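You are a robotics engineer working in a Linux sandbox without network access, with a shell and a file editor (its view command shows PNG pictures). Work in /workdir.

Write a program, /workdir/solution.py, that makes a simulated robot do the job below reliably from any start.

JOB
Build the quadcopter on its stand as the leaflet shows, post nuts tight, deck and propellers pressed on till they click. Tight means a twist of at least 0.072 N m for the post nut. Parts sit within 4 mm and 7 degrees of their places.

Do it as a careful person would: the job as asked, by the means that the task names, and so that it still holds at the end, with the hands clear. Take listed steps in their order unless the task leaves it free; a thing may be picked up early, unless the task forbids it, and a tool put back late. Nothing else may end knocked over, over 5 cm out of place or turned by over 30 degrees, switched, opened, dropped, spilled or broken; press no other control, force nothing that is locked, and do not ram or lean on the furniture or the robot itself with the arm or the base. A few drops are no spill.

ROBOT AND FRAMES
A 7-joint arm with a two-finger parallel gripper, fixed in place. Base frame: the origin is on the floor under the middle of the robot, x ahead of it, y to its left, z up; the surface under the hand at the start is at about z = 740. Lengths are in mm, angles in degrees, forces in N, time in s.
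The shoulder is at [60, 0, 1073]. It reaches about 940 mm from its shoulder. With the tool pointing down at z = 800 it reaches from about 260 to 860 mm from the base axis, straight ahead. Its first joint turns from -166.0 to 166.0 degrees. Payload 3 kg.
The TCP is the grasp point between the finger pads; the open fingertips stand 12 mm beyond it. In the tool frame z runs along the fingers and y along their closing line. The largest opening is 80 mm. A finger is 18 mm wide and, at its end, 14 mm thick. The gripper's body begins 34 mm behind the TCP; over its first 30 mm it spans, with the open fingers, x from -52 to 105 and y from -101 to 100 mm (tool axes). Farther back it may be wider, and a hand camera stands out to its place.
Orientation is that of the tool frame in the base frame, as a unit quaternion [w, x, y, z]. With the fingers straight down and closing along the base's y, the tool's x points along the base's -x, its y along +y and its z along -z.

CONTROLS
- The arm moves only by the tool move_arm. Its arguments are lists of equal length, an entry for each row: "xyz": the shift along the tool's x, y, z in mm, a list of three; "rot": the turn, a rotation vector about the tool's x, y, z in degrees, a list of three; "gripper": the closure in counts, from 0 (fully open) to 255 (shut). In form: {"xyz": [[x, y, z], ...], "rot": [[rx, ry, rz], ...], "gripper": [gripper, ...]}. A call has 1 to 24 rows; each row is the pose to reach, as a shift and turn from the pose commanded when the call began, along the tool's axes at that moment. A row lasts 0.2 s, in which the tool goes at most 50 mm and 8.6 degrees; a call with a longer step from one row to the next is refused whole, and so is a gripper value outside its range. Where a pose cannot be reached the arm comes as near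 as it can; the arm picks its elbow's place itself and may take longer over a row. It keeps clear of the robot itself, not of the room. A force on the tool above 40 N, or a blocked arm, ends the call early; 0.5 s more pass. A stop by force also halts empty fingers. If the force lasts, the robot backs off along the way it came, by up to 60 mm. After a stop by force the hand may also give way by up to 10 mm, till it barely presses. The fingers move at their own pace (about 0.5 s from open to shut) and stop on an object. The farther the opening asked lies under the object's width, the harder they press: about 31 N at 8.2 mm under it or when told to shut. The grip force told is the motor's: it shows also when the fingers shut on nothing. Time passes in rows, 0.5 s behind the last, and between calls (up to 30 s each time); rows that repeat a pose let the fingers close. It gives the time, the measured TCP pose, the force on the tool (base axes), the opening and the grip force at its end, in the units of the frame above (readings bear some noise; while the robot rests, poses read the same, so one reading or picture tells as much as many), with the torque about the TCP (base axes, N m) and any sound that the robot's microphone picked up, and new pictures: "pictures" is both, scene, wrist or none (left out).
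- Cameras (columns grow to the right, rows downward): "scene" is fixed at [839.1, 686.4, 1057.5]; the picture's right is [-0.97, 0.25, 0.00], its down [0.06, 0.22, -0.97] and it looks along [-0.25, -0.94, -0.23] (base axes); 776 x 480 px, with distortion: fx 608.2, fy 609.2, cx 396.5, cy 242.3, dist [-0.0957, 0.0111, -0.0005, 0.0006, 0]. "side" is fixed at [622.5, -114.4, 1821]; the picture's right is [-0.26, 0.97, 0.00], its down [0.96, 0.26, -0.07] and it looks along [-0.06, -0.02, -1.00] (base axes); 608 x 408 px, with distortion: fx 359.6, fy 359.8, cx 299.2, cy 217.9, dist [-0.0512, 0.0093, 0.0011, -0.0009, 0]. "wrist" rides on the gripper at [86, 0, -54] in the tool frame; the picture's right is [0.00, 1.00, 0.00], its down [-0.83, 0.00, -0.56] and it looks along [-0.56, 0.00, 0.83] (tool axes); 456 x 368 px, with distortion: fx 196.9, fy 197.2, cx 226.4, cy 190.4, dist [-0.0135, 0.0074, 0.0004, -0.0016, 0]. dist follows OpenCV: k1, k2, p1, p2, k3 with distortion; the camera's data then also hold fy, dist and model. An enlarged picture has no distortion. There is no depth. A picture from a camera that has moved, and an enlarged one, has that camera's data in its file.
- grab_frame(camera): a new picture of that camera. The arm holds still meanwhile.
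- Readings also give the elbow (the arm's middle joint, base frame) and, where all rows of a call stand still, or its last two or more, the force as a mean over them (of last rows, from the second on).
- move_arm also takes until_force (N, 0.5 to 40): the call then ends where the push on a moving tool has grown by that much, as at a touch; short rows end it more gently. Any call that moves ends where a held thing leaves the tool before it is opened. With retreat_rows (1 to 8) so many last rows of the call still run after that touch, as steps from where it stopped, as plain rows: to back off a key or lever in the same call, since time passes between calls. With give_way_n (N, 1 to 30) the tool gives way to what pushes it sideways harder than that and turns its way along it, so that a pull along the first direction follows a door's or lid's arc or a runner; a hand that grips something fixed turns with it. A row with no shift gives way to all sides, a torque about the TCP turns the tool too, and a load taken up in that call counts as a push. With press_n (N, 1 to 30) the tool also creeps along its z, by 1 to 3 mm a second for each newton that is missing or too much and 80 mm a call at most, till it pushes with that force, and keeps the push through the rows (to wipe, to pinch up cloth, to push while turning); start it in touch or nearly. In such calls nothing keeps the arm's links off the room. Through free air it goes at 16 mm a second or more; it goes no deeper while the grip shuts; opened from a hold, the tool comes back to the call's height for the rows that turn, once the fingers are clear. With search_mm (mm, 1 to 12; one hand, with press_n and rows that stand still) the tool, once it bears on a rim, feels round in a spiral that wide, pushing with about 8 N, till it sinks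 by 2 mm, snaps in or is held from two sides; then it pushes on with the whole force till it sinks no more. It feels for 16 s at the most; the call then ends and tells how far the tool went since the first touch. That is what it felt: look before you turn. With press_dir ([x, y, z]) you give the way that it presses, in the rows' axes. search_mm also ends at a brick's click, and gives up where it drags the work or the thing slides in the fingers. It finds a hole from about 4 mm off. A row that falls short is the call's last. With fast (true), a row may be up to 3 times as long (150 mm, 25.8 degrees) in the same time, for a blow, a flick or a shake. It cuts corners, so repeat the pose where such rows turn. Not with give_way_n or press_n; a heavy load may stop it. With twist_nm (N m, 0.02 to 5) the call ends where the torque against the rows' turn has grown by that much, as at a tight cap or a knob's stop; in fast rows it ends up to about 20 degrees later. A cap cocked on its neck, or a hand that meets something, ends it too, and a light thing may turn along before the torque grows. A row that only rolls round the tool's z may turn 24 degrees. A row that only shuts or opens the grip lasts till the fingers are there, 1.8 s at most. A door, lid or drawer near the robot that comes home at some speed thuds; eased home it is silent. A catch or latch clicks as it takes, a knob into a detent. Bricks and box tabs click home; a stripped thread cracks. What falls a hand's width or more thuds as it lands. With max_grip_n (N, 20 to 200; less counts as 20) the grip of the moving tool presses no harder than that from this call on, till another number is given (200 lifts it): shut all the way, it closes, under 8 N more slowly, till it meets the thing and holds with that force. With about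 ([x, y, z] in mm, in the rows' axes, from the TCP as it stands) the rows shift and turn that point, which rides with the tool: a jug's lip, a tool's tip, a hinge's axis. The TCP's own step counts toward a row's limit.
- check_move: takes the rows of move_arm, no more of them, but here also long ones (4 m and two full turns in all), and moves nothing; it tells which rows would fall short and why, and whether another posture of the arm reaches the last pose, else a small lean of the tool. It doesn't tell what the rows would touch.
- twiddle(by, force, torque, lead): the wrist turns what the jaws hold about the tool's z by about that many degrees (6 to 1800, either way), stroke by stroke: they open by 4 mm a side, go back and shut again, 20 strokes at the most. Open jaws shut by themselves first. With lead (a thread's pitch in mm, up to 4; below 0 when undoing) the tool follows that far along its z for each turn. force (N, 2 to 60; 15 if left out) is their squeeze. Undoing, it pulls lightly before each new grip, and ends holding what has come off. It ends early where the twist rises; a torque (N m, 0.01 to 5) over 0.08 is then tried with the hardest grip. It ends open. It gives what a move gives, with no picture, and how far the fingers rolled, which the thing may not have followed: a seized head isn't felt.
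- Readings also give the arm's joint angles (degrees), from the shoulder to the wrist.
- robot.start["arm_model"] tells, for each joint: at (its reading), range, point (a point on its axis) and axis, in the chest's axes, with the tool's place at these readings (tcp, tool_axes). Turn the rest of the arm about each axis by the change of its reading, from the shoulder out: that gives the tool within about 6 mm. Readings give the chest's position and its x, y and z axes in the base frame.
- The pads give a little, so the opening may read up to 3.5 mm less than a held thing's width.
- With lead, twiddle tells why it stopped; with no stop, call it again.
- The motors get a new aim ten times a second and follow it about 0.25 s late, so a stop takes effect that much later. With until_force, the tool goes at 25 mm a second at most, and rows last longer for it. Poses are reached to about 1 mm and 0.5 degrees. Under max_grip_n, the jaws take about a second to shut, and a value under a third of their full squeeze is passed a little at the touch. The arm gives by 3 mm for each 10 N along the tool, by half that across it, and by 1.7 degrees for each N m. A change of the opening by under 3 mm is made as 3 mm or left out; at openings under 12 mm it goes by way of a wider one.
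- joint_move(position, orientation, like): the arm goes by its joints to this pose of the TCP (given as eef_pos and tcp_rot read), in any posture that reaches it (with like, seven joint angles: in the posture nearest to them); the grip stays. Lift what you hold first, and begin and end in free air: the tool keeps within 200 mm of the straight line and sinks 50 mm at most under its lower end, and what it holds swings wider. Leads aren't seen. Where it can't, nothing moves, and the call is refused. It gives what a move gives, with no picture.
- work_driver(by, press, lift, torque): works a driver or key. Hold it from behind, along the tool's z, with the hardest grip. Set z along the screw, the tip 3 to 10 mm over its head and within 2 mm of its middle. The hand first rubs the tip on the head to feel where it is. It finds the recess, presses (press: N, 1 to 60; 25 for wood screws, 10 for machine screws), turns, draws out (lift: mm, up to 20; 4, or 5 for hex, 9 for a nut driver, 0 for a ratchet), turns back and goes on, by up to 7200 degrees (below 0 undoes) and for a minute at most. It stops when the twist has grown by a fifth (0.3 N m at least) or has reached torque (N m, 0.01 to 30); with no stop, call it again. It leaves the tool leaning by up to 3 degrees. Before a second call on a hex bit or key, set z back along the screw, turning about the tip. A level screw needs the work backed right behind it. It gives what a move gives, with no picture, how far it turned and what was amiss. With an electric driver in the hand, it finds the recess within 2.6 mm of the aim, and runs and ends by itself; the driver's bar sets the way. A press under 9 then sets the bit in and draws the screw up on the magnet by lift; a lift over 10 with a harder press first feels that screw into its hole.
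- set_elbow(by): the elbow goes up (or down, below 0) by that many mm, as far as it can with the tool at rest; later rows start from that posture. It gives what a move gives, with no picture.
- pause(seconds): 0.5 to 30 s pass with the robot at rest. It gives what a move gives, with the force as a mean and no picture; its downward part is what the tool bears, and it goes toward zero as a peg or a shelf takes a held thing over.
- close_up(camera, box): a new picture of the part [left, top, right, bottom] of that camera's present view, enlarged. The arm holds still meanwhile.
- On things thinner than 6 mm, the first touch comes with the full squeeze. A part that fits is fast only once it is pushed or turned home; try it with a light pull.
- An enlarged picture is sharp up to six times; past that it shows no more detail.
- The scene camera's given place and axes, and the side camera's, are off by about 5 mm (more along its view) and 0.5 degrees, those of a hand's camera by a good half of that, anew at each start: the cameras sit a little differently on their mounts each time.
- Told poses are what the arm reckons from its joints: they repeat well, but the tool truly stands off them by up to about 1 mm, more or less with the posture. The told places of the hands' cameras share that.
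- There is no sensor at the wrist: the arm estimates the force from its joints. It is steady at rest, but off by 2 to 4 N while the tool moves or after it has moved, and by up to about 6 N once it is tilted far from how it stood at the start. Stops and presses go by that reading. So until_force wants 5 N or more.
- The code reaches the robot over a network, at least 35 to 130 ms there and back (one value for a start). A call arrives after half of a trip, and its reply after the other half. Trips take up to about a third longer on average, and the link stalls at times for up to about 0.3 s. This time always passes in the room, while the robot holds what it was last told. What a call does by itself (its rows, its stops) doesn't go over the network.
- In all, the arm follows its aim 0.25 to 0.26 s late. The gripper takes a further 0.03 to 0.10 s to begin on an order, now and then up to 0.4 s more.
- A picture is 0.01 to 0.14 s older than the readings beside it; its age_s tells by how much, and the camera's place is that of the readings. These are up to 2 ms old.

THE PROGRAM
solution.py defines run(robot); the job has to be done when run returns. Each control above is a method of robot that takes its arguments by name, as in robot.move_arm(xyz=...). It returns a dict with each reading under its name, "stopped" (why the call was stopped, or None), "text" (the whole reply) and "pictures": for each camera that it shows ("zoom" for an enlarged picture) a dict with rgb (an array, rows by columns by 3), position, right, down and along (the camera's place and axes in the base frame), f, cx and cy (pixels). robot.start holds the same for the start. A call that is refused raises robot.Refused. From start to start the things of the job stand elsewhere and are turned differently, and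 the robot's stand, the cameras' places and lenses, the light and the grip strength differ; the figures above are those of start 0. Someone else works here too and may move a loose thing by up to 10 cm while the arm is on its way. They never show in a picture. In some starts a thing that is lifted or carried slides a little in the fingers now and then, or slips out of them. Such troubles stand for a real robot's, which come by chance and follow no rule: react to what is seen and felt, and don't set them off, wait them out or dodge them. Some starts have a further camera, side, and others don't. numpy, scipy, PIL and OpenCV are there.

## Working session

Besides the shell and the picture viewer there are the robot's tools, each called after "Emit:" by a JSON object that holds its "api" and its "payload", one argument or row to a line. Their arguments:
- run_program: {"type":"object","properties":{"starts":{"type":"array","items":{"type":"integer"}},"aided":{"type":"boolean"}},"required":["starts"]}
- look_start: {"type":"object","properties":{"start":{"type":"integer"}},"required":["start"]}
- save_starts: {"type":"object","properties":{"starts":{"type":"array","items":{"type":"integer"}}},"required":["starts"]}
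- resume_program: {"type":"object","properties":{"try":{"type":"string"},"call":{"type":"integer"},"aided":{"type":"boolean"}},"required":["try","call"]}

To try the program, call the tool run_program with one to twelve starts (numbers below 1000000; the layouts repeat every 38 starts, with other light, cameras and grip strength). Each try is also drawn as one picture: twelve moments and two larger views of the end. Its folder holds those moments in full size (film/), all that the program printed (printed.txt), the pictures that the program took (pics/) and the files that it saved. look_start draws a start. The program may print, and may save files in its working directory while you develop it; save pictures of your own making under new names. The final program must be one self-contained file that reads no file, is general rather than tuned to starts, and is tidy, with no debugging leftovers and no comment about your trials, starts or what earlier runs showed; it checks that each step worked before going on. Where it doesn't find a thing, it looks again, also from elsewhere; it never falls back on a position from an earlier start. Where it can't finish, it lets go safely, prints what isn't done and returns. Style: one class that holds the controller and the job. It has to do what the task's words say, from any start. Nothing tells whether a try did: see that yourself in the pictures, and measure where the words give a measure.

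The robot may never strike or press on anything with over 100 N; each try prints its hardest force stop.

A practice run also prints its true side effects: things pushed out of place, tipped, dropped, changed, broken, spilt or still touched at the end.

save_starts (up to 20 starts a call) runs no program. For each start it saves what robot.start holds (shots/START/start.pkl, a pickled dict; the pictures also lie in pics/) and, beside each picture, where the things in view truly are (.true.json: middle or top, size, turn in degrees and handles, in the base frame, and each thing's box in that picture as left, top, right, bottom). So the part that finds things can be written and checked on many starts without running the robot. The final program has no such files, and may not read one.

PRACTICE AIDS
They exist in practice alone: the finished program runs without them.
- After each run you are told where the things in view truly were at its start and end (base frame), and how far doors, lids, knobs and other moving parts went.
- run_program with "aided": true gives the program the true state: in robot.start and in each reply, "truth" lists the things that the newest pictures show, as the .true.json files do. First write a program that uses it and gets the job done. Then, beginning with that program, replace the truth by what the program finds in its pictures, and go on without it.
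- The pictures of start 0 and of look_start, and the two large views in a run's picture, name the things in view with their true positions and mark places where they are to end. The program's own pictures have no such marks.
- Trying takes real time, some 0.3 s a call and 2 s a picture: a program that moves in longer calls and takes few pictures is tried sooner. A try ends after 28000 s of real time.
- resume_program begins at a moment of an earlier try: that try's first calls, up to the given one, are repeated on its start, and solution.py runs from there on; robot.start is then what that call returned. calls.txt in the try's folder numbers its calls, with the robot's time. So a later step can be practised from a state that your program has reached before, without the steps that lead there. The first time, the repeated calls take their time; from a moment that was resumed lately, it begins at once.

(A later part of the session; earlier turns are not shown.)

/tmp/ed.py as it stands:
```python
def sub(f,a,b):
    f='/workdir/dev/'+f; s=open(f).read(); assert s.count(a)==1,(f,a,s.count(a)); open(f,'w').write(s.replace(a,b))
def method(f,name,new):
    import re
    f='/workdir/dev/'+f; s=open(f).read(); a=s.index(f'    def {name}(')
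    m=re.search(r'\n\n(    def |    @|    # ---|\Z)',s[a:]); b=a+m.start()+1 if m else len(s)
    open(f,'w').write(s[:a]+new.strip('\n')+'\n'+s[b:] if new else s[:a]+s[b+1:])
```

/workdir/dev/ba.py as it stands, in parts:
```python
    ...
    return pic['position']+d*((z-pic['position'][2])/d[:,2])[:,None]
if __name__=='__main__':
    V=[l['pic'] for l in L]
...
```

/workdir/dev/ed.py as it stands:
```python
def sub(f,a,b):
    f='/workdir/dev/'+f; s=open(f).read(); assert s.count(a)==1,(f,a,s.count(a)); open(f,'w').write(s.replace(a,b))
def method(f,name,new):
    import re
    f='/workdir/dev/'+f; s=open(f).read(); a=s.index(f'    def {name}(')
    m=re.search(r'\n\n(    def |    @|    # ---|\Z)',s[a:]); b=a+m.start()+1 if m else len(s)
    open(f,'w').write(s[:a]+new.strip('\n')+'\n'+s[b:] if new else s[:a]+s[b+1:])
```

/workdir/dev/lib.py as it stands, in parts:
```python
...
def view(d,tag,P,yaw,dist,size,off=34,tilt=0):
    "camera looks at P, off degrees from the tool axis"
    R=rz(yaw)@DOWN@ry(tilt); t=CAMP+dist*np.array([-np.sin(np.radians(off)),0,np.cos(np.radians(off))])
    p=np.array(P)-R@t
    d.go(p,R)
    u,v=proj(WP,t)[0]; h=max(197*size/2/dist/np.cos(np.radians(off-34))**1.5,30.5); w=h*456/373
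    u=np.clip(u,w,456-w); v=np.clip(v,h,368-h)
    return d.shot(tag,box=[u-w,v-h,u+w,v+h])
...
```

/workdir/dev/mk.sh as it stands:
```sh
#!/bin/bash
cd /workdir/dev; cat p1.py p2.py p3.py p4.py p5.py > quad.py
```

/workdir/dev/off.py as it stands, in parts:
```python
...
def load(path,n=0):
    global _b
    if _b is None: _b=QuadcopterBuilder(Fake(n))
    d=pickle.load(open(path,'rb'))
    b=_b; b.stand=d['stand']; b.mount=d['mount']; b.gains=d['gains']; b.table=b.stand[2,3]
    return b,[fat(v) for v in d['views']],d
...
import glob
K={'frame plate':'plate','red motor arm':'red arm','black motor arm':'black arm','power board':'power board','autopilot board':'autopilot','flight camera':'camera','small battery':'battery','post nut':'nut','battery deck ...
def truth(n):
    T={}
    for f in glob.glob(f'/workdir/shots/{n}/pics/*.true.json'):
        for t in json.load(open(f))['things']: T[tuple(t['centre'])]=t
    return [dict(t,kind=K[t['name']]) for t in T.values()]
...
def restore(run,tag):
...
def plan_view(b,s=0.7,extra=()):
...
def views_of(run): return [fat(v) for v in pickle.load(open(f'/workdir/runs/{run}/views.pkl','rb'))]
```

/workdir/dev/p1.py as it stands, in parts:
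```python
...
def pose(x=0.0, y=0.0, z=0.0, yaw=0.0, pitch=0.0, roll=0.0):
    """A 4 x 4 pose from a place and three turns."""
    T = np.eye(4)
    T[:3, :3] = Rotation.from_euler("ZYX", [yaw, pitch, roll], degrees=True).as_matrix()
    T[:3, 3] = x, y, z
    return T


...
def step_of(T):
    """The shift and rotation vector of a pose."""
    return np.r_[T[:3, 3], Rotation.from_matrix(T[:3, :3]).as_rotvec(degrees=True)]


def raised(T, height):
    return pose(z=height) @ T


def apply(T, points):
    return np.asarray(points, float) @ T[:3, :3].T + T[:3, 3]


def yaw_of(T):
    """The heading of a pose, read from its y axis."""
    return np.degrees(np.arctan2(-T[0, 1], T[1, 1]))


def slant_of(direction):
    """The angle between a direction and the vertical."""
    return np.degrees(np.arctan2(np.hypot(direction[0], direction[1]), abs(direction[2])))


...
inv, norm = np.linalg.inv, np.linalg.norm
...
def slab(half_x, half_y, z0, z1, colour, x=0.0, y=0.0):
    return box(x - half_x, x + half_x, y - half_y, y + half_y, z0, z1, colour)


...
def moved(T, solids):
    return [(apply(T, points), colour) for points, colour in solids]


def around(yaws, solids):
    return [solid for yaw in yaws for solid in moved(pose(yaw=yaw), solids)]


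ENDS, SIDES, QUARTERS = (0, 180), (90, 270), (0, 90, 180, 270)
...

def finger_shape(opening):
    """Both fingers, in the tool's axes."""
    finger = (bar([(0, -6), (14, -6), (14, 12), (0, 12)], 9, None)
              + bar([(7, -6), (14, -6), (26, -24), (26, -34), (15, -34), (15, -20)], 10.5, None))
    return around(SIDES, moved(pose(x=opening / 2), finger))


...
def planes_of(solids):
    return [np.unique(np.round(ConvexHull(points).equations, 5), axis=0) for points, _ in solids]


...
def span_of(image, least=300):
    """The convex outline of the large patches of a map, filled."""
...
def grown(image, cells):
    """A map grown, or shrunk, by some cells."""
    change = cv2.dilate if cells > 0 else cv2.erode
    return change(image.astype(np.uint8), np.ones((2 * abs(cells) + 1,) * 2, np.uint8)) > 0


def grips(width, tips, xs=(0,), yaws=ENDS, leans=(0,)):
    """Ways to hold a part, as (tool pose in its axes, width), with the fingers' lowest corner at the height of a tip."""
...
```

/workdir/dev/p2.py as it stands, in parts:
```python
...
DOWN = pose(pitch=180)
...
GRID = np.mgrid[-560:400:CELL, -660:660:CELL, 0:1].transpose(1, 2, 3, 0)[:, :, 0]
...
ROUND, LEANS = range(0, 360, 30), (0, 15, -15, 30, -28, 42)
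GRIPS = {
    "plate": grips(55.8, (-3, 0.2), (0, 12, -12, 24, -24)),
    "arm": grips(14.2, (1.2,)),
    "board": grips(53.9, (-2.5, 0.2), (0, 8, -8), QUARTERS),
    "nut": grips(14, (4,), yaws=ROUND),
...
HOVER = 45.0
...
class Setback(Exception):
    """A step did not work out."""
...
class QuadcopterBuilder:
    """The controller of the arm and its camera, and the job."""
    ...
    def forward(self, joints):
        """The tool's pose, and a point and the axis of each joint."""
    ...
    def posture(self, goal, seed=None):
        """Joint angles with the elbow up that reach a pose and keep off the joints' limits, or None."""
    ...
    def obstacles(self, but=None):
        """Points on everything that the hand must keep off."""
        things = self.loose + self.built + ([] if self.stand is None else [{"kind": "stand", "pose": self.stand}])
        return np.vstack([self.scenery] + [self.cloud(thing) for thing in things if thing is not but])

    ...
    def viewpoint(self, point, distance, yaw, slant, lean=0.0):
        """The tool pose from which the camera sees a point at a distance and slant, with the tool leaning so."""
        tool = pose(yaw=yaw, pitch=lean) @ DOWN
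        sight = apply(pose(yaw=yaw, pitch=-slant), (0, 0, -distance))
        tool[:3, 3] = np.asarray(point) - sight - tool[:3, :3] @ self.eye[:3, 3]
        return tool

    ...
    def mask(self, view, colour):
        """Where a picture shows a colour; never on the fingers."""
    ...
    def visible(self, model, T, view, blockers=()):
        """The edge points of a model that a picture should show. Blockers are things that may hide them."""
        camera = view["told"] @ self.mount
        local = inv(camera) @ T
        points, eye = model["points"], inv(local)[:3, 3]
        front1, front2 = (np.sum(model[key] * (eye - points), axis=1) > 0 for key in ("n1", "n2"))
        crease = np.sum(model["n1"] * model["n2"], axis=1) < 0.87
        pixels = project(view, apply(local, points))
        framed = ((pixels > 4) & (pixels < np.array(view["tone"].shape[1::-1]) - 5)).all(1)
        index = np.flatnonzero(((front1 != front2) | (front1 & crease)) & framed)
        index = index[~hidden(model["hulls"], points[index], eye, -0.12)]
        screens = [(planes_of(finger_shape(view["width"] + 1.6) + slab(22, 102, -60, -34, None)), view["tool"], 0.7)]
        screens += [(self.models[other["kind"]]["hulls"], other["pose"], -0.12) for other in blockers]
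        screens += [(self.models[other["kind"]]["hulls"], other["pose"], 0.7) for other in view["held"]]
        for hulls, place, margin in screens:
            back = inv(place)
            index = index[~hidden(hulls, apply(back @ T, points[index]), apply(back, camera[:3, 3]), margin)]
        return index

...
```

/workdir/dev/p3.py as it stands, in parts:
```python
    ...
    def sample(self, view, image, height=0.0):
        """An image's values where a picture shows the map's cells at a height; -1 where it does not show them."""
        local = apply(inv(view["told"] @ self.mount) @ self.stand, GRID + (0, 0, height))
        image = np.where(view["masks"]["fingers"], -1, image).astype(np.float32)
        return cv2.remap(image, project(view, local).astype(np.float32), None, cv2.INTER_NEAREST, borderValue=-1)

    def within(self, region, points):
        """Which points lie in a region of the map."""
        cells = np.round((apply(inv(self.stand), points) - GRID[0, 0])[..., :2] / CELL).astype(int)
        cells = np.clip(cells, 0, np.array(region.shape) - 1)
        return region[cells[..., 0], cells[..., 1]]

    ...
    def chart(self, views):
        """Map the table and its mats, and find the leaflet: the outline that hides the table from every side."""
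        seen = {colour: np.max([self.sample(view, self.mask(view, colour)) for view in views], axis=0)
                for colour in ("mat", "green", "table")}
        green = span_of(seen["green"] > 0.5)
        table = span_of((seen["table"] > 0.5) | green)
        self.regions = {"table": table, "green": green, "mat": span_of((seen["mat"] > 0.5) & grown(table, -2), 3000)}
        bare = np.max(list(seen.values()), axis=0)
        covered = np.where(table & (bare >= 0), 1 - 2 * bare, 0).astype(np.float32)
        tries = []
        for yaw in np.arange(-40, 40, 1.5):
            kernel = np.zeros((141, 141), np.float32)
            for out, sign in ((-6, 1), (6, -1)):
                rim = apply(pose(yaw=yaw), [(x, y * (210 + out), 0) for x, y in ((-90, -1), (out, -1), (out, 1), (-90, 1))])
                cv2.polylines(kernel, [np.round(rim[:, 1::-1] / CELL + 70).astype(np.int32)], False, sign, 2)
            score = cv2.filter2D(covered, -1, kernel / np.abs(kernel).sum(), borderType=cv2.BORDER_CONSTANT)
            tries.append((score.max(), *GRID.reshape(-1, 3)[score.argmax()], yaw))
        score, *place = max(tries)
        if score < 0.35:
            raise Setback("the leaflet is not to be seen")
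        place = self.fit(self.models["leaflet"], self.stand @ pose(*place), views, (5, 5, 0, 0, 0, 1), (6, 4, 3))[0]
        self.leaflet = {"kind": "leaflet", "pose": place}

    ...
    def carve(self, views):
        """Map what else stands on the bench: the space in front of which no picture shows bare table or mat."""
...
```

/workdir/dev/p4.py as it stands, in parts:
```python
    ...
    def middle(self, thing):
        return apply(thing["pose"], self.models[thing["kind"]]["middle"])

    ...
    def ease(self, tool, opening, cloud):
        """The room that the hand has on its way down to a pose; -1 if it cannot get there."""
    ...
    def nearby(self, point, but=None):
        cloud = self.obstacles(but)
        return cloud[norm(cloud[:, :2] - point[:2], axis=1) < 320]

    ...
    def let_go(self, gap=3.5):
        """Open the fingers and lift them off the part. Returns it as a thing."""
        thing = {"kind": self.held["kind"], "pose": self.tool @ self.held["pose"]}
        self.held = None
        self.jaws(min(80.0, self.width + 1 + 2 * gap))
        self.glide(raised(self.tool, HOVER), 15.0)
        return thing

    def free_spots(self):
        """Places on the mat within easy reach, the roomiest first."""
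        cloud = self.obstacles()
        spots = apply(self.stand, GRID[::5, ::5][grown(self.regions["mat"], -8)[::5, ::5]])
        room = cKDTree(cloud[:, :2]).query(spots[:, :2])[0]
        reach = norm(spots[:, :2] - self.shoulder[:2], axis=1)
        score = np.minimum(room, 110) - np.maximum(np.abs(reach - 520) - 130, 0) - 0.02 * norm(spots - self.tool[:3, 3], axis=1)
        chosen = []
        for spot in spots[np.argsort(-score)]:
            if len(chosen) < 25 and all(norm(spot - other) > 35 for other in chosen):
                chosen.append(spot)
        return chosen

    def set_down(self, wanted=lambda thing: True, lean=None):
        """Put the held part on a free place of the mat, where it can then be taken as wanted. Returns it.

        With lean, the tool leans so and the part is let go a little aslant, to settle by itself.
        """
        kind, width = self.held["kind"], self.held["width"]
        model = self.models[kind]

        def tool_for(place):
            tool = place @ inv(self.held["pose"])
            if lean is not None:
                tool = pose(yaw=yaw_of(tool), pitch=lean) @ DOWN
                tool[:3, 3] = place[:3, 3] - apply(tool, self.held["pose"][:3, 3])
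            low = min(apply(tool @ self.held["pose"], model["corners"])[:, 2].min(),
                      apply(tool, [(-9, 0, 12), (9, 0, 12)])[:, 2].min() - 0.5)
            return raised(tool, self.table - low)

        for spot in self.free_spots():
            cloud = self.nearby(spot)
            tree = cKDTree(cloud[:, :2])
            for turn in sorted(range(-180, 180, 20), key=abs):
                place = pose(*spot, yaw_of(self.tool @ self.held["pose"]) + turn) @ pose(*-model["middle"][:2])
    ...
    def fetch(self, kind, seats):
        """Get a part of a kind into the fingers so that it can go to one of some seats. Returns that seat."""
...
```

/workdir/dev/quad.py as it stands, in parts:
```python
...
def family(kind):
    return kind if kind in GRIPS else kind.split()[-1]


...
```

View /tmp/a.png

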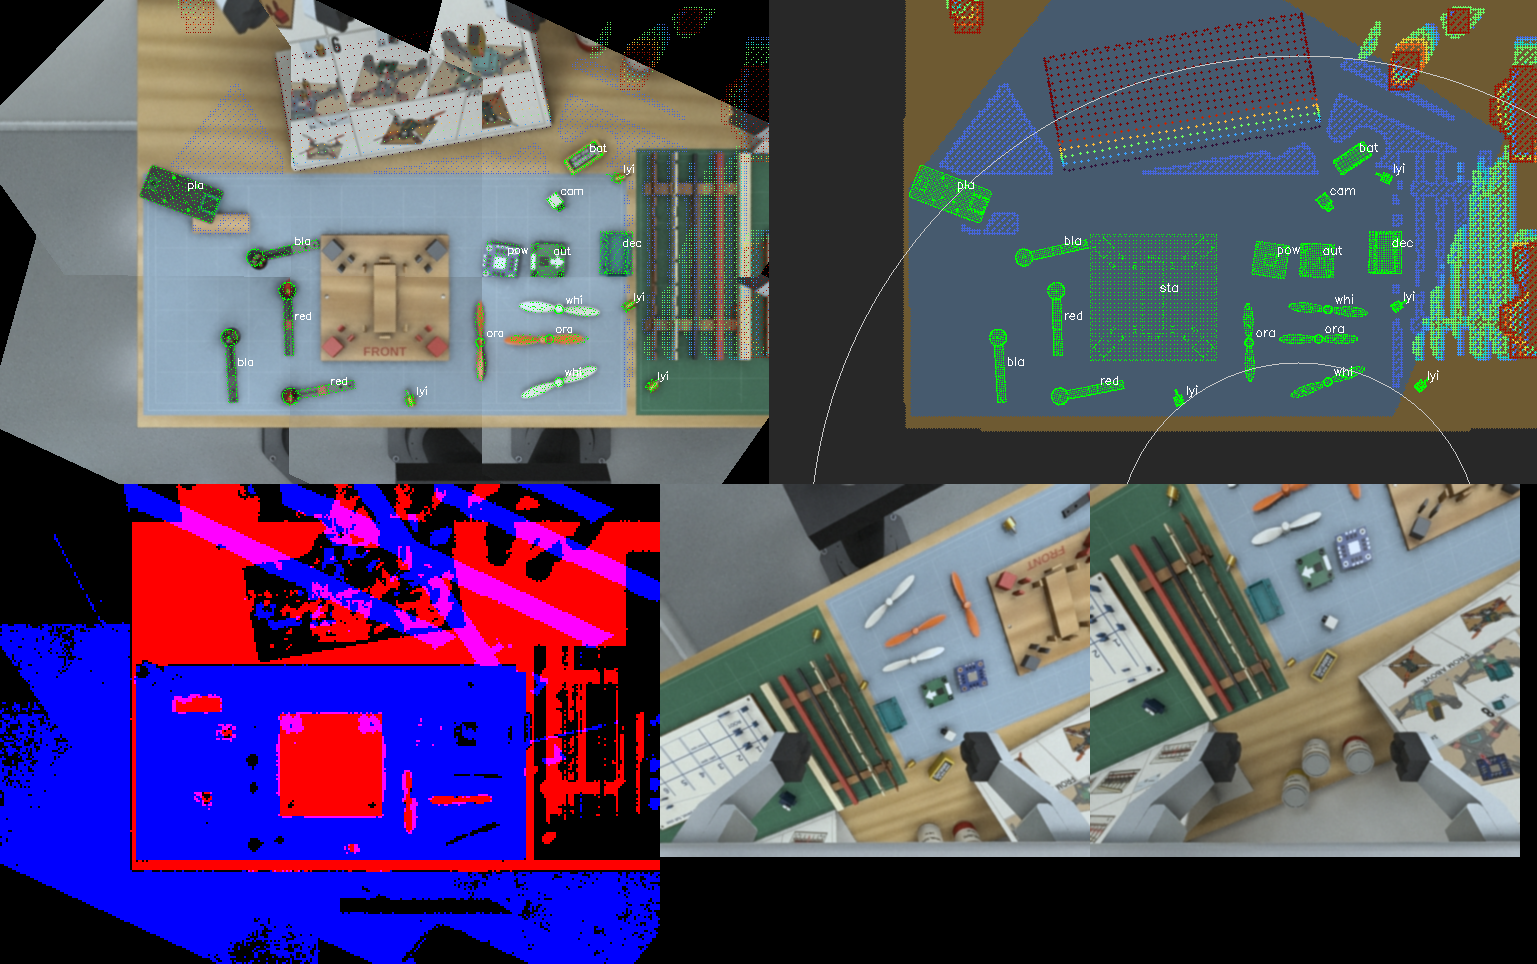

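```bash
cd /workdir; dev/py - <<'E'
from ed import *
sub('p1.py','''def finger_shape(opening):
    """Both fingers, in the tool's axes."""''','''def finger_shape(opening):
    """Both fingers and the body behind them, in the tool's axes."""''')
sub('p1.py','return around(SIDES, moved(pose(x=opening / 2), finger))','return around(SIDES, moved(pose(x=opening / 2), finger)) + slab(23, 102, -60, -33, None)')
sub('p2.py','planes_of(finger_shape(view["width"] + 1.6) + slab(22, 102, -60, -34, None))','planes_of(finger_shape(view["width"] + 1.6))')
sub('p3.py','''        seen = {colour: np.max([self.sample(view, self.mask(view, colour)) for view in views], axis=0)
                for colour in ("mat", "green", "table")}
''','''        samples = {colour: np.array([self.sample(view, self.mask(view, colour)) for view in views])
                   for colour in ("mat", "green", "table")}
        seen = {colour: values.max(0) for colour, values in samples.items()}
        mat = np.sum(samples["mat"] > 0.5, axis=0) > np.sum(samples["mat"] >= 0, axis=0) / 2
''')
sub('p3.py','span_of((seen["mat"] > 0.5) & grown(table, -2), 3000)','span_of(mat & grown(table, -2), 3000)')
E
dev/mk.sh; cat > /tmp/c.py <<'E'
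from off import *
for n in range(12):
    r=f'014_start{n}'; b=restore(r,'ready'); vs=views_of(r); L=b.leaflet['pose']; b.chart(vs); b.carve(vs)
    g=GRID[b.regions['mat']]; t=GRID[b.regions['table']]
    m=grown(b.regions['mat'],1); S=b.scenery[b.within(m,b.scenery)]; S=S[S[:,2]<800]
    q=apply(inv(b.stand),S); blk=(np.abs(q[:,0]+120)<30)&(np.abs(q[:,1]+263)<60)
    print(n,g.min(0)[:2],g.max(0)[:2],len(g),t.min(0)[:2],t.max(0)[:2],np.round(step_of(inv(L)@b.leaflet['pose']),1)[[0,1,5]],len(S),blk.sum(),np.round(q[~blk][::max(1,(~blk).sum()//2)]).tolist())
    d=pickle.load(open(f'/workdir/runs/{r}/state_ready.pkl','rb')); d['scenery']=b.scenery; d['regions']=b.regions; pickle.dump(d,open(f'/workdir/runs/{r}/state_ready.pkl','wb'))
E
dev/py /tmp/c.py
```

```text
0 [-200. -388.] [188. 392.] 18934 [-560. -400.] [212. 656.] [ 0. -0. -0.] 156 101 [[-205.0, 180.0, 32.0], [-202.0, -34.0, 0.0], [-180.0, 205.0, -0.0]]
1 [-196. -388.] [188. 392.] 18961 [-560. -420.] [212. 656.] [ 0. -0. -0.] 86 86 []
2 [-196. -388.] [188. 388.] 18903 [-560. -400.] [212. 656.] [-0. -0. -0.] 0 0 []
3 [-196. -388.] [188. 388.] 18911 [-532. -400.] [228. 656.] [ 0. -0. -0.] 16 16 []
4 [-200. -388.] [188. 388.] 19030 [-556. -400.] [212. 656.] [0. 0. 0.] 140 112 [[-200.0, -168.0, 0.0], [-201.0, -51.0, 0.0]]
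5 [-196. -388.] [188. 388.] 18846 [-560. -400.] [212. 656.] [ 0.  -0.1  0. ] 82 82 []
6 [-196. -388.] [188. 396.] 19007 [-488. -400.] [212. 656.] [ 0. -0. -0.] 76 76 []
7 [-196. -388.] [188. 392.] 18963 [-560. -432.] [216. 656.] [0. 0. 0.] 107 107 []
8 [-196. -388.] [188. 404.] 19053 [-560. -404.] [208. 656.] [ 0.  0. -0.] 52 32 [[-56.0, 388.0, 9.0], [-36.0, 388.0, 9.0]]
9 [-196. -388.] [188. 392.] 18959 [-556. -400.] [212. 656.] [ 0.  0. -0.] 31 31 []
10 [-196. -388.] [188. 388.] 18913 [-560. -400.] [212. 656.] [ 0. -0.  0.] 93 93 []
11 [-212. -388.] [188. 388.] 19298 [-560. -400.] [212. 656.] [-0. -0. -0.] 108 104 [[-204.0, -188.0, 9.0], [-200.0, -188.0, 9.0]]
```

```bash
cd /workdir; dev/py - <<'E'
from ed import *
method('p4.py','free_spots','''
    def free_spots(self):
        """Places on the mat within easy reach, the roomiest first."""
        cloud = self.obstacles()
        spots = apply(self.stand, GRID[::4, ::4][grown(self.regions["mat"], -6)[::4, ::4]])
        room = cKDTree(cloud[:, :2]).query(spots[:, :2])[0]
        reach = norm(spots[:, :2] - self.shoulder[:2], axis=1)
        score = np.minimum(room, 90) - np.maximum(np.abs(reach - 530) - 170, 0) / 2 - 0.04 * norm(spots - self.tool[:3, 3], axis=1)
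        return spots[np.argsort(-score)][np.sort(score)[::-1] > -60][:250]

    def lowered(self, place, lean=None):
        """The tool's pose that sets the held part down on a place. With lean, the part comes down a little aslant."""
        inside = self.held["pose"]
        tool = place @ inv(inside)
        if lean is not None:
            tool = pose(yaw=yaw_of(tool), pitch=lean) @ DOWN
            tool[:3, 3] = place[:3, 3] - apply(tool, inside[:3, 3])
        low = min(apply(tool @ inside, self.models[self.held["kind"]]["corners"])[:, 2].min(),
                  apply(tool, [(-9, 0, 12), (9, 0, 12)])[:, 2].min() - 0.5)
        return raised(tool, self.table - low)

    def parking(self, wanted, lean=None):
        """A free place for the held part, where it can then be taken as wanted."""
        kind, spots = self.held["kind"], self.free_spots()
        tree = cKDTree(self.obstacles()[:, :2])
        for gap, spot, turn in itertools.product((16, 6), spots, sorted(range(-180, 180, 20), key=abs)):
            place = pose(*spot, yaw_of(self.tool @ self.held["pose"]) + turn) @ pose(*-self.models[kind]["middle"][:2])
            thing = {"kind": kind, "pose": place}
            cloud = self.cloud(thing)
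            if (tree.query(cloud[:, :2], distance_upper_bound=gap)[0].min() > gap and self.within(self.regions["mat"], cloud).all()
                    and self.ease(self.lowered(place, lean), self.held["width"] + 9, self.nearby(spot)) > 3 and wanted(thing)):
                return thing
        raise Setback(f"no free place for the {kind}")
''')
method('p4.py','set_down','''
    def set_down(self, wanted=lambda thing: True, lean=None):
        """Put the held part on a free place of the mat. Returns it."""
        thing = self.parking(wanted, lean)
        self.travel(raised(self.lowered(thing["pose"], lean), HOVER))
        self.check_held()
        self.glide(raised(self.lowered(thing["pose"], lean), 6), 20.0)
        self.descend(raised(self.lowered(thing["pose"], lean), -0.3), 6.0, 1.5)
        self.let_go()
        self.loose.append(thing)
        return thing
''')
sub('p2.py','''    "plate": grips(55.8, (-3, 0.2), (0, 12, -12, 24, -24)),
    "arm": grips(14.2, (1.2,)),
    "board": grips(53.9, (-2.5, 0.2), (0, 8, -8), QUARTERS),''','''    "plate": grips(55.8, (-3, 0.2), (0, 12, -12, 24, -24), leans=LEANS),
    "arm": grips(14.2, (1.2,), leans=LEANS),
    "board": grips(53.9, (-2.5, 0.2), (0, 8, -8), QUARTERS),''')
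E
dev/mk.sh; cat > dev/plan.py <<'E'
"""offline dry run of the planner"""
from off import *
import time
class Sim(QuadcopterBuilder):
    def locate(s,t): pass
    def survey(s,k): pass
    def check_held(s): pass
    def travel(s,g):
        s.real_travel(g)
    def real_travel(s,g): QuadcopterBuilder.travel(s,g)
    def swing(s,j): s.joints=j; s.tool=s.forward(j)[0]
    def glide(s,g,*a,**k):
        s.tool=g; j=s.posture(g,s.joints); s.joints=s.joints if j is None else j; return {'stopped':None}
    def descend(s,g,*a,**k): s.glide(g); return 0
    def jaws(s,o): s.opening=o; s.width=o
    def grasp(s,t,g,w,o):
        s.travel(raised(t['pose']@g,HOVER))
        s.out.append(f"{t['kind'][:3]}{'' if slant_of(g[:3,2])<1 else '/%.0f'%slant_of(g[:3,2])}{'' if o-w>6 else 'n'}")
        s.held={'kind':t['kind'],'width':w,'pose':inv(g)}; s.width=w; s.loose=[o for o in s.loose if o is not t]; s.glide(raised(t['pose']@g,HOVER))
        if t['pose'][2,3]>s.table+3:
            u=s.cloud(t); u[:,2]=s.table+10; s.scenery=np.vstack([s.scenery,u[norm(u[:,:2]-s.middle(t)[:2],axis=1)<28]])
    def set_down(s,*a,**k):
        t=super().set_down(*a,**k); s.out.append('v'); return t
def dry(b):
    b.__class__=Sim; b.out=[]; b.built=[]; b.held=None; b.glide(b.viewpoint(b.stand[:3,3],300,0,20,0))
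    stand={'kind':'stand','pose':b.stand}
    def step(kind,seats):
        base,off=b.fetch(kind,seats); b.travel(raised(base['pose']@off@inv(b.held['pose']),55)); b.glide(base['pose']@off@inv(b.held['pose']))
        t=b.let_go(); b.built.append(t); b.out.append('|'); return t
    try:
        plate=step('plate',[(stand,pose(z=19.3))]); arms={}
        for kind,yaw in (('red arm',45),('red arm',315),('black arm',135),('black arm',225)):
            arms[yaw]=step(kind,[(plate,pose(yaw=yaw)@pose(58.15,0,3))])
        step('power board',[(plate,pose(z=7.2,yaw=y)) for y in QUARTERS])
        for yaw in QUARTERS: step('nut',[(plate,pose(yaw=yaw)@pose(20,20,10.2,y)) for y in range(0,360,45)])
        step('camera',[(plate,pose(48,0,3))])
        step('autopilot',[(plate,pose(z=26.2))])
        deck=step('deck',[(plate,pose(z=33,yaw=y)) for y in ENDS])
        step('battery',[(deck,pose(z=3.5,yaw=y)) for y in ENDS])
        for yaw,kind in ((45,'white'),(225,'white'),(135,'orange'),(315,'orange')):
            step(kind+' propeller',[(arms[yaw],pose(54.9,0,21.8,y)) for y in ENDS])
    except Setback as e: b.out.append('FAIL '+str(e))
    return ' '.join(b.out).replace(' |','|')
if __name__=='__main__':
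    for n in sys.argv[1:]:
        t=time.time(); b=restore(f'014_start{n}','ready'); print(n,dry(b),f'{time.time()-t:.0f}s',flush=True)
E
(dev/py dev/plan.py 0 1 2 3 4 5 > /tmp/p1.txt 2>&1 &  dev/py dev/plan.py 6 7 8 9 10 11 > /tmp/p2.txt 2>&1; wait); cat /tmp/p1.txt /tmp/p2.txt
```

```text
Still running in the background as job /tmp/bash_jobs.1000/ed90a4531c23 (pid 3987).
```

```bash
cat /tmp/p1.txt /tmp/p2.txt; kill -- -$(cat /tmp/bash_jobs.1000/ed90a4531c23/pid)
```

```text
0 pla/42 v pla| red/15| red| bla| bla| pow| lyi/45 v nut| lyi/42 v lyi/45 v nut| lyi v lyi/45 v nut| FAIL the fingers have no room at the nut 12s
1 pla v pla| red| red/30n| bla| bla| pow| lyi v lyi/45 v nut| lyi/15 v lyi/45 v nut| lyi/15 v lyi/45 v nut| lyi/30 v lyi/45 v nut| cam| aut| dec v dec| bat/15 v bat| whi/42 v whi| whi v whi| FAIL the fingers have no room at the orange propeller 10s
6 pla/15 v pla| red| red| bla| bla| pow| lyi/45 v nut| lyi v lyi/45 v nut| lyi v lyi/45 v nut| lyi v lyi/45 v nut| cam| aut| dec| bat| whi| FAIL the fingers have no room at the white propeller 9s
7 pla v pla| red| red/15 v red| bla| bla| pow| lyi/45 v nut| lyi v lyi/45 v nut| lyi v lyi/45 v nut| FAIL the fingers have no room at the nut 8s
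8 pla| red| red| bla| bla| pow| lyi/15 v lyi/45 v nut| lyi/30 v lyi/45 v nut| lyi v lyi/45 v nut| FAIL the fingers have no room at the nut 8s
9 pla/30 v pla| red/30| red| bla| FAIL no clear way to a pose 3s
10 pla/15 v pla| red| red| bla| bla| pow| lyi v lyi/45 v nut| lyi v lyi/45 v nut| FAIL the fingers have no room at the nut 10s
11 pla| red| red| bla| bla v bla| pow| lyi/15 v lyi/45 v nut| lyi/30n v lyi/45 v nut| lyi/15 v lyi/45 v nut| lyi v lyi/45 v nut| cam v cam| aut| dec| bat| whi/30 v whi| FAIL the fingers have no room at the white propeller 11s
```

```bash
cd /workdir; cat > dev/why.py <<'E'
from plan import *
def why(b,thing,ways,top=4):
    cloud=b.nearby(b.middle(thing),thing); own=b.cloud(thing); R=[]
    for g,w in ways:
        T=thing['pose']@g; o=w+5
        low=apply(T,[(x,y*(o/2+14),12) for x in(-9,9) for y in(-1,1)])[:,2].min()-b.table
        R.append((round(min(b.room(raised(T,h),o,cloud) for h in (0,15,45)),1),round(b.room(T,o,cloud,fingers=False),1),round(low,1),b.posture(T) is not None,round(b.room(T,o,own,fingers=False),1),w,round(yaw_of(g)),round(slant_of(g[:3,2]))))
    R.sort(key=lambda r:-(r[0]+5*r[3]+5*(r[2]>-0.8)))
    q=inv(b.stand)@thing['pose']
    print('  ',thing['kind'],q[:3,3].round(),'yaw',round(yaw_of(q)),'tilt',round(slant_of(q[:3,2])),'r',round(norm(thing['pose'][:2,3]-b.shoulder[:2])))
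    for r in R[:top]: print('      room,body,low,reach,own,w,yaw,lean',*r)
if __name__=='__main__':
  ims=[]
  for n in sys.argv[1:]:
    b=restore(f'014_start{n}','ready'); o=dry(b); print(n,o[-50:]); k=o.split()[-1]
    for t in b.loose:
        if t['kind'].endswith(k) and (k=='nut' or o.split()[-2] in t['kind']): why(b,t,SHIFTS[family(t['kind'])],3)
    ims.append(plan_view(b,0.62)[110:450,100:700])
  while len(ims)%2: ims.append(ims[0]*0)
  cv2.imwrite('/tmp/a.png',np.vstack([np.hstack(ims[k:k+2]) for k in range(0,len(ims),2)])[:,:,::-1])
E
timeout 300 dev/py dev/why.py 0 1 6 7 8 10 11 9
```

```text
0 45 v nut| FAIL the fingers have no room at the nut
   lying nut [-111.   49.   -3.] yaw -13 tilt 3 r 608
      room,body,low,reach,own,w,yaw,lean -1.7 9.7 2.0 True 36.7 14 180 15
      room,body,low,reach,own,w,yaw,lean -2.6 -0.6 1.1 True 38.2 28.1 90 15
      room,body,low,reach,own,w,yaw,lean -2.6 -0.1 1.1 True 35.2 28.1 -90 15
1 L the fingers have no room at the orange propeller
   orange propeller [ 27. 337. -15.] yaw 106 tilt 2 r 384
      room,body,low,reach,own,w,yaw,lean 26.1 26.1 -7.3 True 30.9 14 180 15
      room,body,low,reach,own,w,yaw,lean 23.6 23.6 -7.4 True 36.1 14 0 0
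      room,body,low,reach,own,w,yaw,lean 21.6 21.6 -7.4 True 36.1 14 180 0
   orange propeller [125. 159.   1.] yaw -179 tilt 1 r 282
      room,body,low,reach,own,w,yaw,lean 4.0 15.0 8.4 False 15.5 14 180 42
      room,body,low,reach,own,w,yaw,lean 3.8 10.4 2.1 False 10.4 14 180 42
      room,body,low,reach,own,w,yaw,lean 2.3 9.6 8.4 False 28.1 14 180 30
6 IL the fingers have no room at the white propeller
   white propeller [ 31. 111.   5.] yaw -8 tilt 13 r 473
      room,body,low,reach,own,w,yaw,lean -14.0 -14.0 7.6 True 14.1 14 0 42
      room,body,low,reach,own,w,yaw,lean -14.3 -14.3 7.6 True 22.0 14 0 30
      room,body,low,reach,own,w,yaw,lean -16.5 -16.5 1.4 True 15.8 14 0 30
7 45 v nut| FAIL the fingers have no room at the nut
   lying nut [-111.   18.   -2.] yaw -73 tilt 0 r 600
      room,body,low,reach,own,w,yaw,lean -2.8 6.0 2.8 True 36.7 14 180 15
      room,body,low,reach,own,w,yaw,lean -2.8 6.0 2.8 True 36.4 14 0 15
      room,body,low,reach,own,w,yaw,lean -2.8 -1.4 2.7 True 38.2 28.1 -90 15
8 45 v nut| FAIL the fingers have no room at the nut
   lying nut [114.  17.  -5.] yaw -110 tilt 1 r 348
      room,body,low,reach,own,w,yaw,lean -5.5 0.2 -0.1 True 37.1 14 0 0
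      room,body,low,reach,own,w,yaw,lean -5.5 0.2 -0.1 True 37.1 14 180 0
      room,body,low,reach,own,w,yaw,lean -5.5 3.8 0.2 True 36.7 14 180 15
10 45 v nut| FAIL the fingers have no room at the nut
   lying nut [ -28. -112.    0.] yaw -151 tilt 1 r 628
      room,body,low,reach,own,w,yaw,lean -0.4 4.7 4.9 True 38.2 28.1 90 15
      room,body,low,reach,own,w,yaw,lean -0.6 1.8 4.9 True 17.2 28.1 90 42
      room,body,low,reach,own,w,yaw,lean -0.8 2.0 4.9 True 31.6 28.1 90 30
   lying nut [-118.   49.   -1.] yaw 129 tilt 1 r 626
      room,body,low,reach,own,w,yaw,lean -0.9 10.7 3.5 True 10.7 28.1 -90 28
      room,body,low,reach,own,w,yaw,lean -1.0 19.9 3.5 True 38.2 28.1 90 15
      room,body,low,reach,own,w,yaw,lean -1.0 19.9 3.5 True 36.6 28.1 -90 15
11 IL the fingers have no room at the white propeller
   white propeller [ 15. 385.  -2.] yaw 179 tilt 1 r 396
      room,body,low,reach,own,w,yaw,lean -0.0 15.2 6.9 True 39.1 14 0 15
      room,body,low,reach,own,w,yaw,lean -0.0 15.2 6.9 True 39.1 14 180 15
      room,body,low,reach,own,w,yaw,lean -0.1 19.2 6.5 True 40.7 14 0 0
9 pla| red/30| red| bla| FAIL no clear way to a pose
```

View /tmp/a.png

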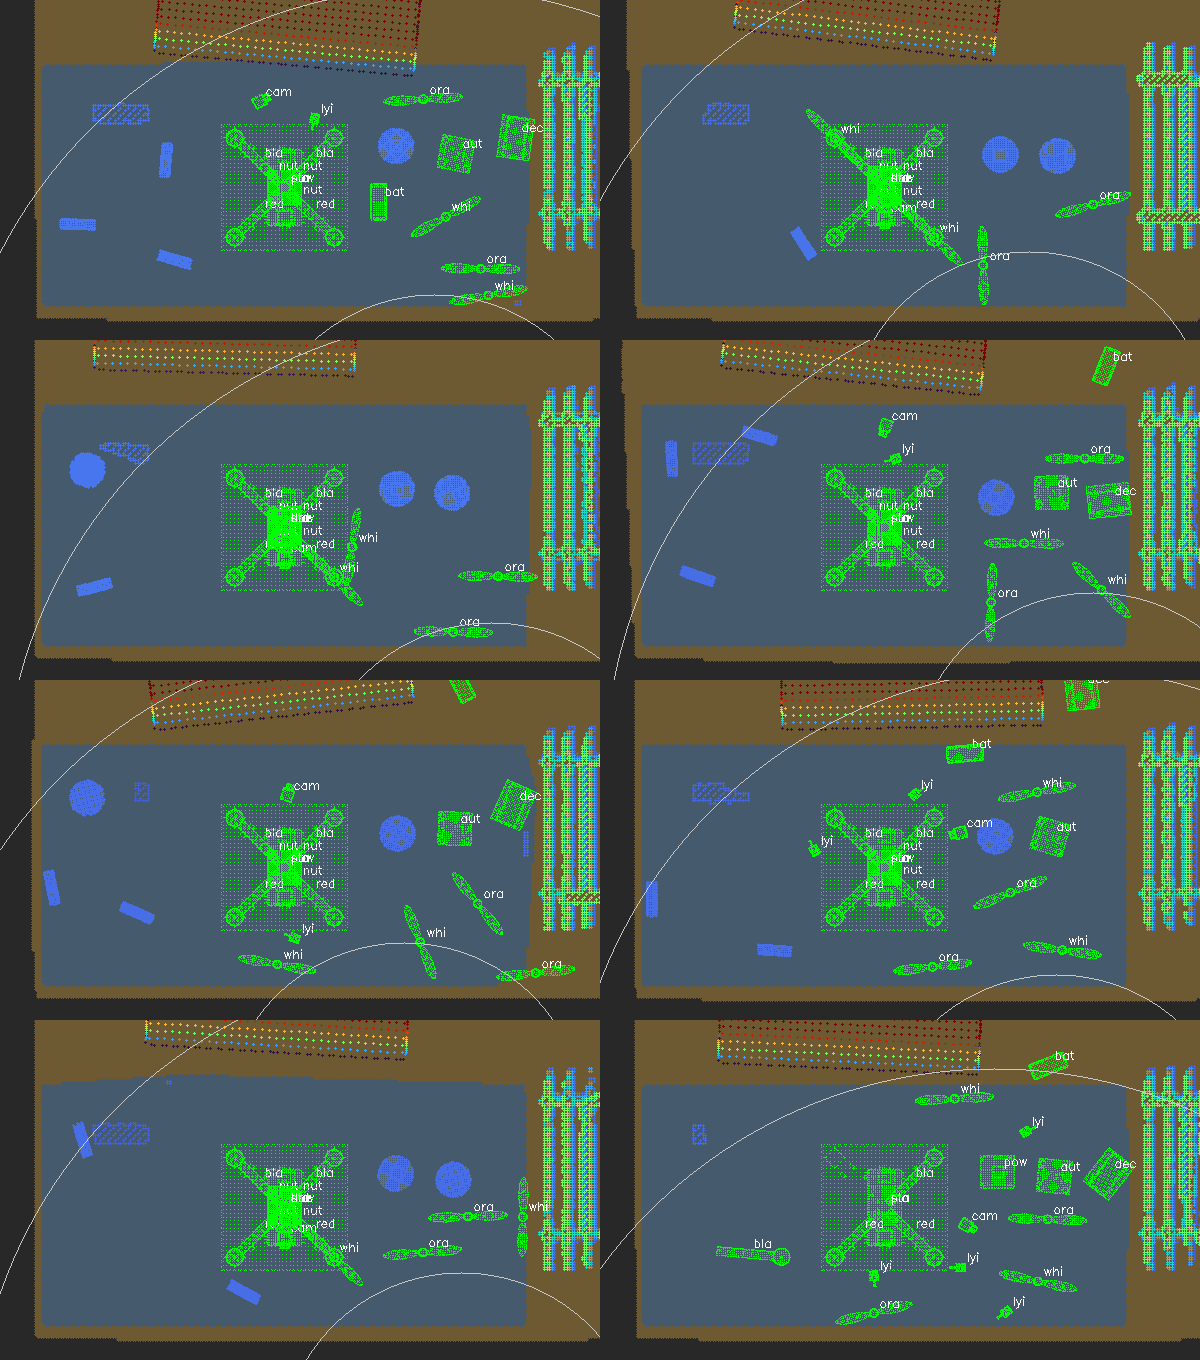

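```bash
cd /workdir; timeout 200 dev/py - <<'E'
from why import *
np.set_printoptions(precision=1,suppress=True,linewidth=200)
b=restore('014_start1','ready'); print(b.arm['range'].T, b.shoulder)
for r in (240,260,280,300,780,800,820):
    T=pose(b.shoulder[0]+r,0,753)@DOWN
    keep=b.arm['range'].copy(); b.arm['range']=keep+[-40,40]; print(r,b.posture(T)); b.arm['range']=keep
b=restore('014_start9','ready')
ot=Sim.real_travel
def rt(s,g):
    try: ot(s,g)
    except Setback:
        print('from',s.tool[:3,3],s.joints,'to',g[:3,3],s.posture(g),slant_of(g[:3,2]))
        cloud=s.obstacles()
        for level in (0,110,170,250,330):
            start,end=(raised(T,max(0,s.table+level-T[2,3])) for T in (s.tool,g)); f,l=s.posture(start,s.joints),s.posture(end)
            print(level,f,l, None if l is None or f is None else np.array([s.room(s.forward(j)[0],s.width,cloud,carried=True) for j in np.linspace(f,l,8)]))
        raise
Sim.real_travel=rt
print(dry(b))
op=QuadcopterBuilder.parking
def pk(s,*a,**k):
    print('parking',s.held['kind'],' '.join(s.out),flush=True); return op(s,*a,**k)
QuadcopterBuilder.parking=pk
import signal; signal.alarm(25)
b=restore('014_start2','ready'); print(dry(b))
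E
```

```text
[[-164.  -99. -164.    6. -164.  -33. -209.]
 [ 164.   99.  164.  174.  164.  179.  119.]] [  60.     0.1 1072.9]
240 [ -0.   16.5   0.  178.1  -0.  -14.6  -0. ]
260 [ -0.   16.4   0.  175.2  -0.  -11.6  -0. ]
280 [ -0.   16.6   0.  172.2  -0.   -8.9  -0. ]
300 [ -0.   17.1   0.  169.1  -0.   -6.3  -0. ]
780 [-0.  70.3  0.  52.9  0.  56.7 -0. ]
800 None
820 None
from [391.1 525.9 820.4] [ 57.8  33.4   0.  111.    0.1  35.6  57.7] to [123.5 630.1 815.8] [ 84.1  33.6   0.  114.4  29.1  24.  108.3] 15.604635266821672
0 [ 57.8  33.4   0.  111.    0.1  35.6  57.7] [ 84.1  33.6   0.  114.4  29.1  24.  108.3] [38.  29.1 29.6 46.2 46.  30.2 23.7 40.3]
110 [ 57.8  30.    0.  111.4   0.1  38.6  57.7] None None
170 [ 57.8  23.7   0.  111.1   0.1  45.2  57.7] None None
250 [ 57.8  17.1   0.  108.    0.1  54.8  57.7] None None
330 [ 57.8  12.7   0.  102.    0.1  65.2  57.7] None None
pla/30 v pla| red/30| red| bla| FAIL no clear way to a pose
parking black arm pla | red/15 | red | bla | bla
parking nut pla | red/15 | red | bla | bla v bla | pow | lyi/45
parking lying nut pla | red/15 | red | bla | bla v bla | pow | lyi/45 v nut | lyi/15
parking nut pla | red/15 | red | bla | bla v bla | pow | lyi/45 v nut | lyi/15 v lyi/45
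parking lying nut pla | red/15 | red | bla | bla v bla | pow | lyi/45 v nut | lyi/15 v lyi/45 v nut | lyi
parking nut pla | red/15 | red | bla | bla v bla | pow | lyi/45 v nut | lyi/15 v lyi/45 v nut | lyi v lyi/45
parking lying nut pla | red/15 | red | bla | bla v bla | pow | lyi/45 v nut | lyi/15 v lyi/45 v nut | lyi v lyi/45 v nut | lyi
parking nut pla | red/15 | red | bla | bla v bla | pow | lyi/45 v nut | lyi/15 v lyi/45 v nut | lyi v lyi/45 v nut | lyi v lyi/45
parking deck pla | red/15 | red | bla | bla v bla | pow | lyi/45 v nut | lyi/15 v lyi/45 v nut | lyi v lyi/45 v nut | lyi v lyi/45 v nut | cam | aut | dec
parking white propeller pla | red/15 | red | bla | bla v bla | pow | lyi/45 v nut | lyi/15 v lyi/45 v nut | lyi v lyi/45 v nut | lyi v lyi/45 v nut | cam | aut | dec v dec | bat | whi/30bash:  4174 Alarm clock                timeout 200 dev/py - <<'E'
from why import *
np.set_printoptions(precision=1,suppress=True,linewidth=200)
b=restore('014_start1','ready'); print(b.arm['range'].T, b.shoulder)
for r in (240,260,280,300,780,800,820):
    T=pose(b.shoulder[0]+r,0,753)@DOWN
    keep=b.arm['range'].copy(); b.arm['range']=keep+[-40,40]; print(r,b.posture(T)); b.arm['range']=keep
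b=restore('014_start9','ready')
ot=Sim.real_travel
def rt(s,g):
    try: ot(s,g)
    except Setback:
        print('from',s.tool[:3,3],s.joints,'to',g[:3,3],s.posture(g),slant_of(g[:3,2]))
        cloud=s.obstacles()
        for level in (0,110,170,250,330):
            start,end=(raised(T,max(0,s.table+level-T[2,3])) for T in (s.tool,g)); f,l=s.posture(start,s.joints),s.posture(end)
            print(level,f,l, None if l is None or f is None else np.array([s.room(s.forward(j)[0],s.width,cloud,carried=True) for j in np.linspace(f,l,8)]))
        raise
Sim.real_travel=rt
print(dry(b))
op=QuadcopterBuilder.parking
def pk(s,*a,**k):
    print('parking',s.held['kind'],' '.join(s.out),flush=True); return op(s,*a,**k)
QuadcopterBuilder.parking=pk
import signal; signal.alarm(25)
b=restore('014_start2','ready'); print(dry(b))
E
```

```bash
cd /workdir; timeout 200 dev/py - <<'E'
from why import *
np.set_printoptions(precision=1,suppress=True,linewidth=200)
for n in range(12):
    b=restore(f'014_start{n}','ready'); out=[]
    for yaw in (45,135,225,315):
        T=b.stand@pose(yaw=yaw)@pose(113,0,58)
        out.append((round(norm(T[:2,3]-b.shoulder[:2])),''.join('x' if b.posture(T@pose(yaw=y)@DOWN) is None else '.' for y in ENDS)))
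    print(n,b.shoulder,round(norm(b.stand[:2,3]-b.shoulder[:2])),out)
for n in range(12,20):
    s=pickle.load(open(f'/workdir/shots/{n}/start.pkl','rb')); print(n,s['chest position'],[ (t['centre'][:2]) for t in truth(n) if t['kind'] in('power board',)])
E
```

```text
0 [  60.1    0.1 1073. ] 525 [(418, 'x.'), (569, '..'), (633, '..'), (502, '..')]
1 [  60.     0.1 1072.9] 461 [(353, '..'), (502, '..'), (572, '..'), (447, '..')]
2 [  59.8    0.1 1072.9] 420 [(322, 'xx'), (481, '..'), (524, '.x'), (383, '..')]
3 [  60.    -0.2 1072.8] 617 [(510, 'x.'), (660, '..'), (726, '..'), (593, '..')]
4 [  60.1    0.  1073.1] 565 [(495, 'x.'), (652, '..'), (647, '.x'), (488, '..')]
5 [  59.9    0.1 1073.1] 462 [(353, 'x.'), (502, '..'), (572, '..'), (447, '..')]
6 [  60.    -0.1 1072.9] 559 [(447, '..'), (586, '..'), (671, '..'), (554, '..')]
7 [  60.1   -0.1 1073. ] 521 [(408, '..'), (542, '..'), (634, '..'), (524, '..')]
8 [  60.1   -0.1 1073.2] 457 [(353, 'x.'), (507, '..'), (565, '..'), (432, '..')]
9 [  59.9    0.1 1072.9] 592 [(495, 'x.'), (652, '..'), (695, '.x'), (549, '..')]
10 [  60.1    0.  1072.9] 542 [(433, '..'), (580, '..'), (652, '..'), (525, '..')]
11 [  59.8    0.  1073.1] 490 [(379, '..'), (521, '..'), (602, '..'), (485, '..')]
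12 [-0.0, 0.1, 1073.1] [[505.0, -5.0]]
13 [0.1, -0.0, 1072.9] [[459.0, 397.0]]
14 [0.1, 0.2, 1072.9] [[395.0, -327.0]]
15 [-0.1, 0.1, 1073.0] [[360.0, 439.0]]
16 [-0.1, -0.1, 1073.1] [[500.0, 513.0]]
17 [-0.1, 0.0, 1073.0] [[563.0, 100.0]]
18 [-0.2, 0.1, 1073.2] [[444.0, 359.0]]
19 [-0.0, -0.1, 1072.9] [[716.0, 80.0]]
```

```bash
cd /workdir; timeout 200 dev/py - <<'E'
from why import *
np.set_printoptions(precision=0,suppress=True,linewidth=200)
b=restore('014_start1','ready'); b.arm['range']=b.arm['range']+[-40,40]
print(b.arm['point'],b.arm['at'],b.arm['tool'][:3,3])
for z in (753,800,860):
  for r in (240,280,320,500):
    T=pose(b.shoulder[0]+r,0,z)@DOWN; j=b.posture(T); row=[]
    if j is None: continue
    for q3 in range(0,121,10):
        j=j.copy(); j[2]=q3; j=b.posture(T,j)
        if j is None: break
        if q3 in (0,30,60,90): row.append(str(j))
    print(z,r,*row)
E
```

```text
[[  60.    0. 1073.]
 [  60.    0. 1073.]
 [  32.  -12. 1387.]
 [ 108.   20. 1395.]
 [ 439.  161. 1238.]
 [ 439.  161. 1238.]
 [ 520.  196. 1131.]] [ 23.  -6.   0. 131.   0.  54.  23.] [ 520.  196. 1031.]
753 240 [ -0.  17.   0. 178.  -0. -15.  -0.] [-21.  19.  30. 176.  37. -16. -28.] [-51.  42.  60. 167.  75. -37. -70.]
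753 280 [ -0.  17.   0. 172.  -0.  -9.  -0.] [-15.  24.  30. 156. 102. -12. -89.] [-51.  45.  60. 158.  85. -38. -83.]
753 320 [ -0.  18.   0. 166.  -0.  -4.  -0.]
753 500 [ -0.  30.   0. 135.   0.  16.  -0.] [-36.  36.  30. 131. -46.  24.  33.] [-66.  59.  60. 128. -79.  49.  49.]
800 240 [ -0.  -2.   0. 182.  -0.  -0.  -0.]
800 280 [ -0.   2.   0. 176.   0.   3.  -0.] [-36.   2.  30. 175. -18.   3.  12.] [-76.   8.  60. 171. -55.   8.  38.]
800 320 [ -0.   5.   0. 169.   0.   6.  -0.] [-38.   7.  30. 168. -27.   7.  19.] [-76.  16.  60. 164. -61.  16.  43.]
800 500 [ -0.  22.   0. 137.   0.  21.  -0.] [-34.  26.  30. 135. -31.  25.  22.] [-65.  46.  60. 131. -65.  43.  43.] [ -84.  122.   90.  131. -115.  110.   43.]
860 240 [ -0. -27.   0. 185.  -0.  22.  -0.] [-16. -28.  30. 183.  33.  25. -20.] [-36. -37.  60. 180.  60.  37. -36.] [-51. -85.  90. 177.  90.  85. -48.]
860 280 [ -0. -18.   0. 178.  -0.  20.  -0.] [-21. -19.  30. 177.  26.  22. -17.] [-43. -27.  60. 174.  51.  30. -33.] [-61. -83.  90. 170.  89.  83. -51.]
860 320 [ -0. -11.   0. 171.  -0.  20.  -0.] [-25. -12.  30. 170.  17.  21. -11.] [-49. -17.  60. 169.  38.  25. -26.] [-70. -77.  90. 163.  86.  77. -52.]
860 500 [ -0.  13.   0. 138.   0.  29.  -0.] [-32.  15.  30. 137. -15.  30.  11.] [-63.  28.  60. 135. -42.  38.  29.] [-82.  93.  90. 131. -92.  92.  49.]
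```

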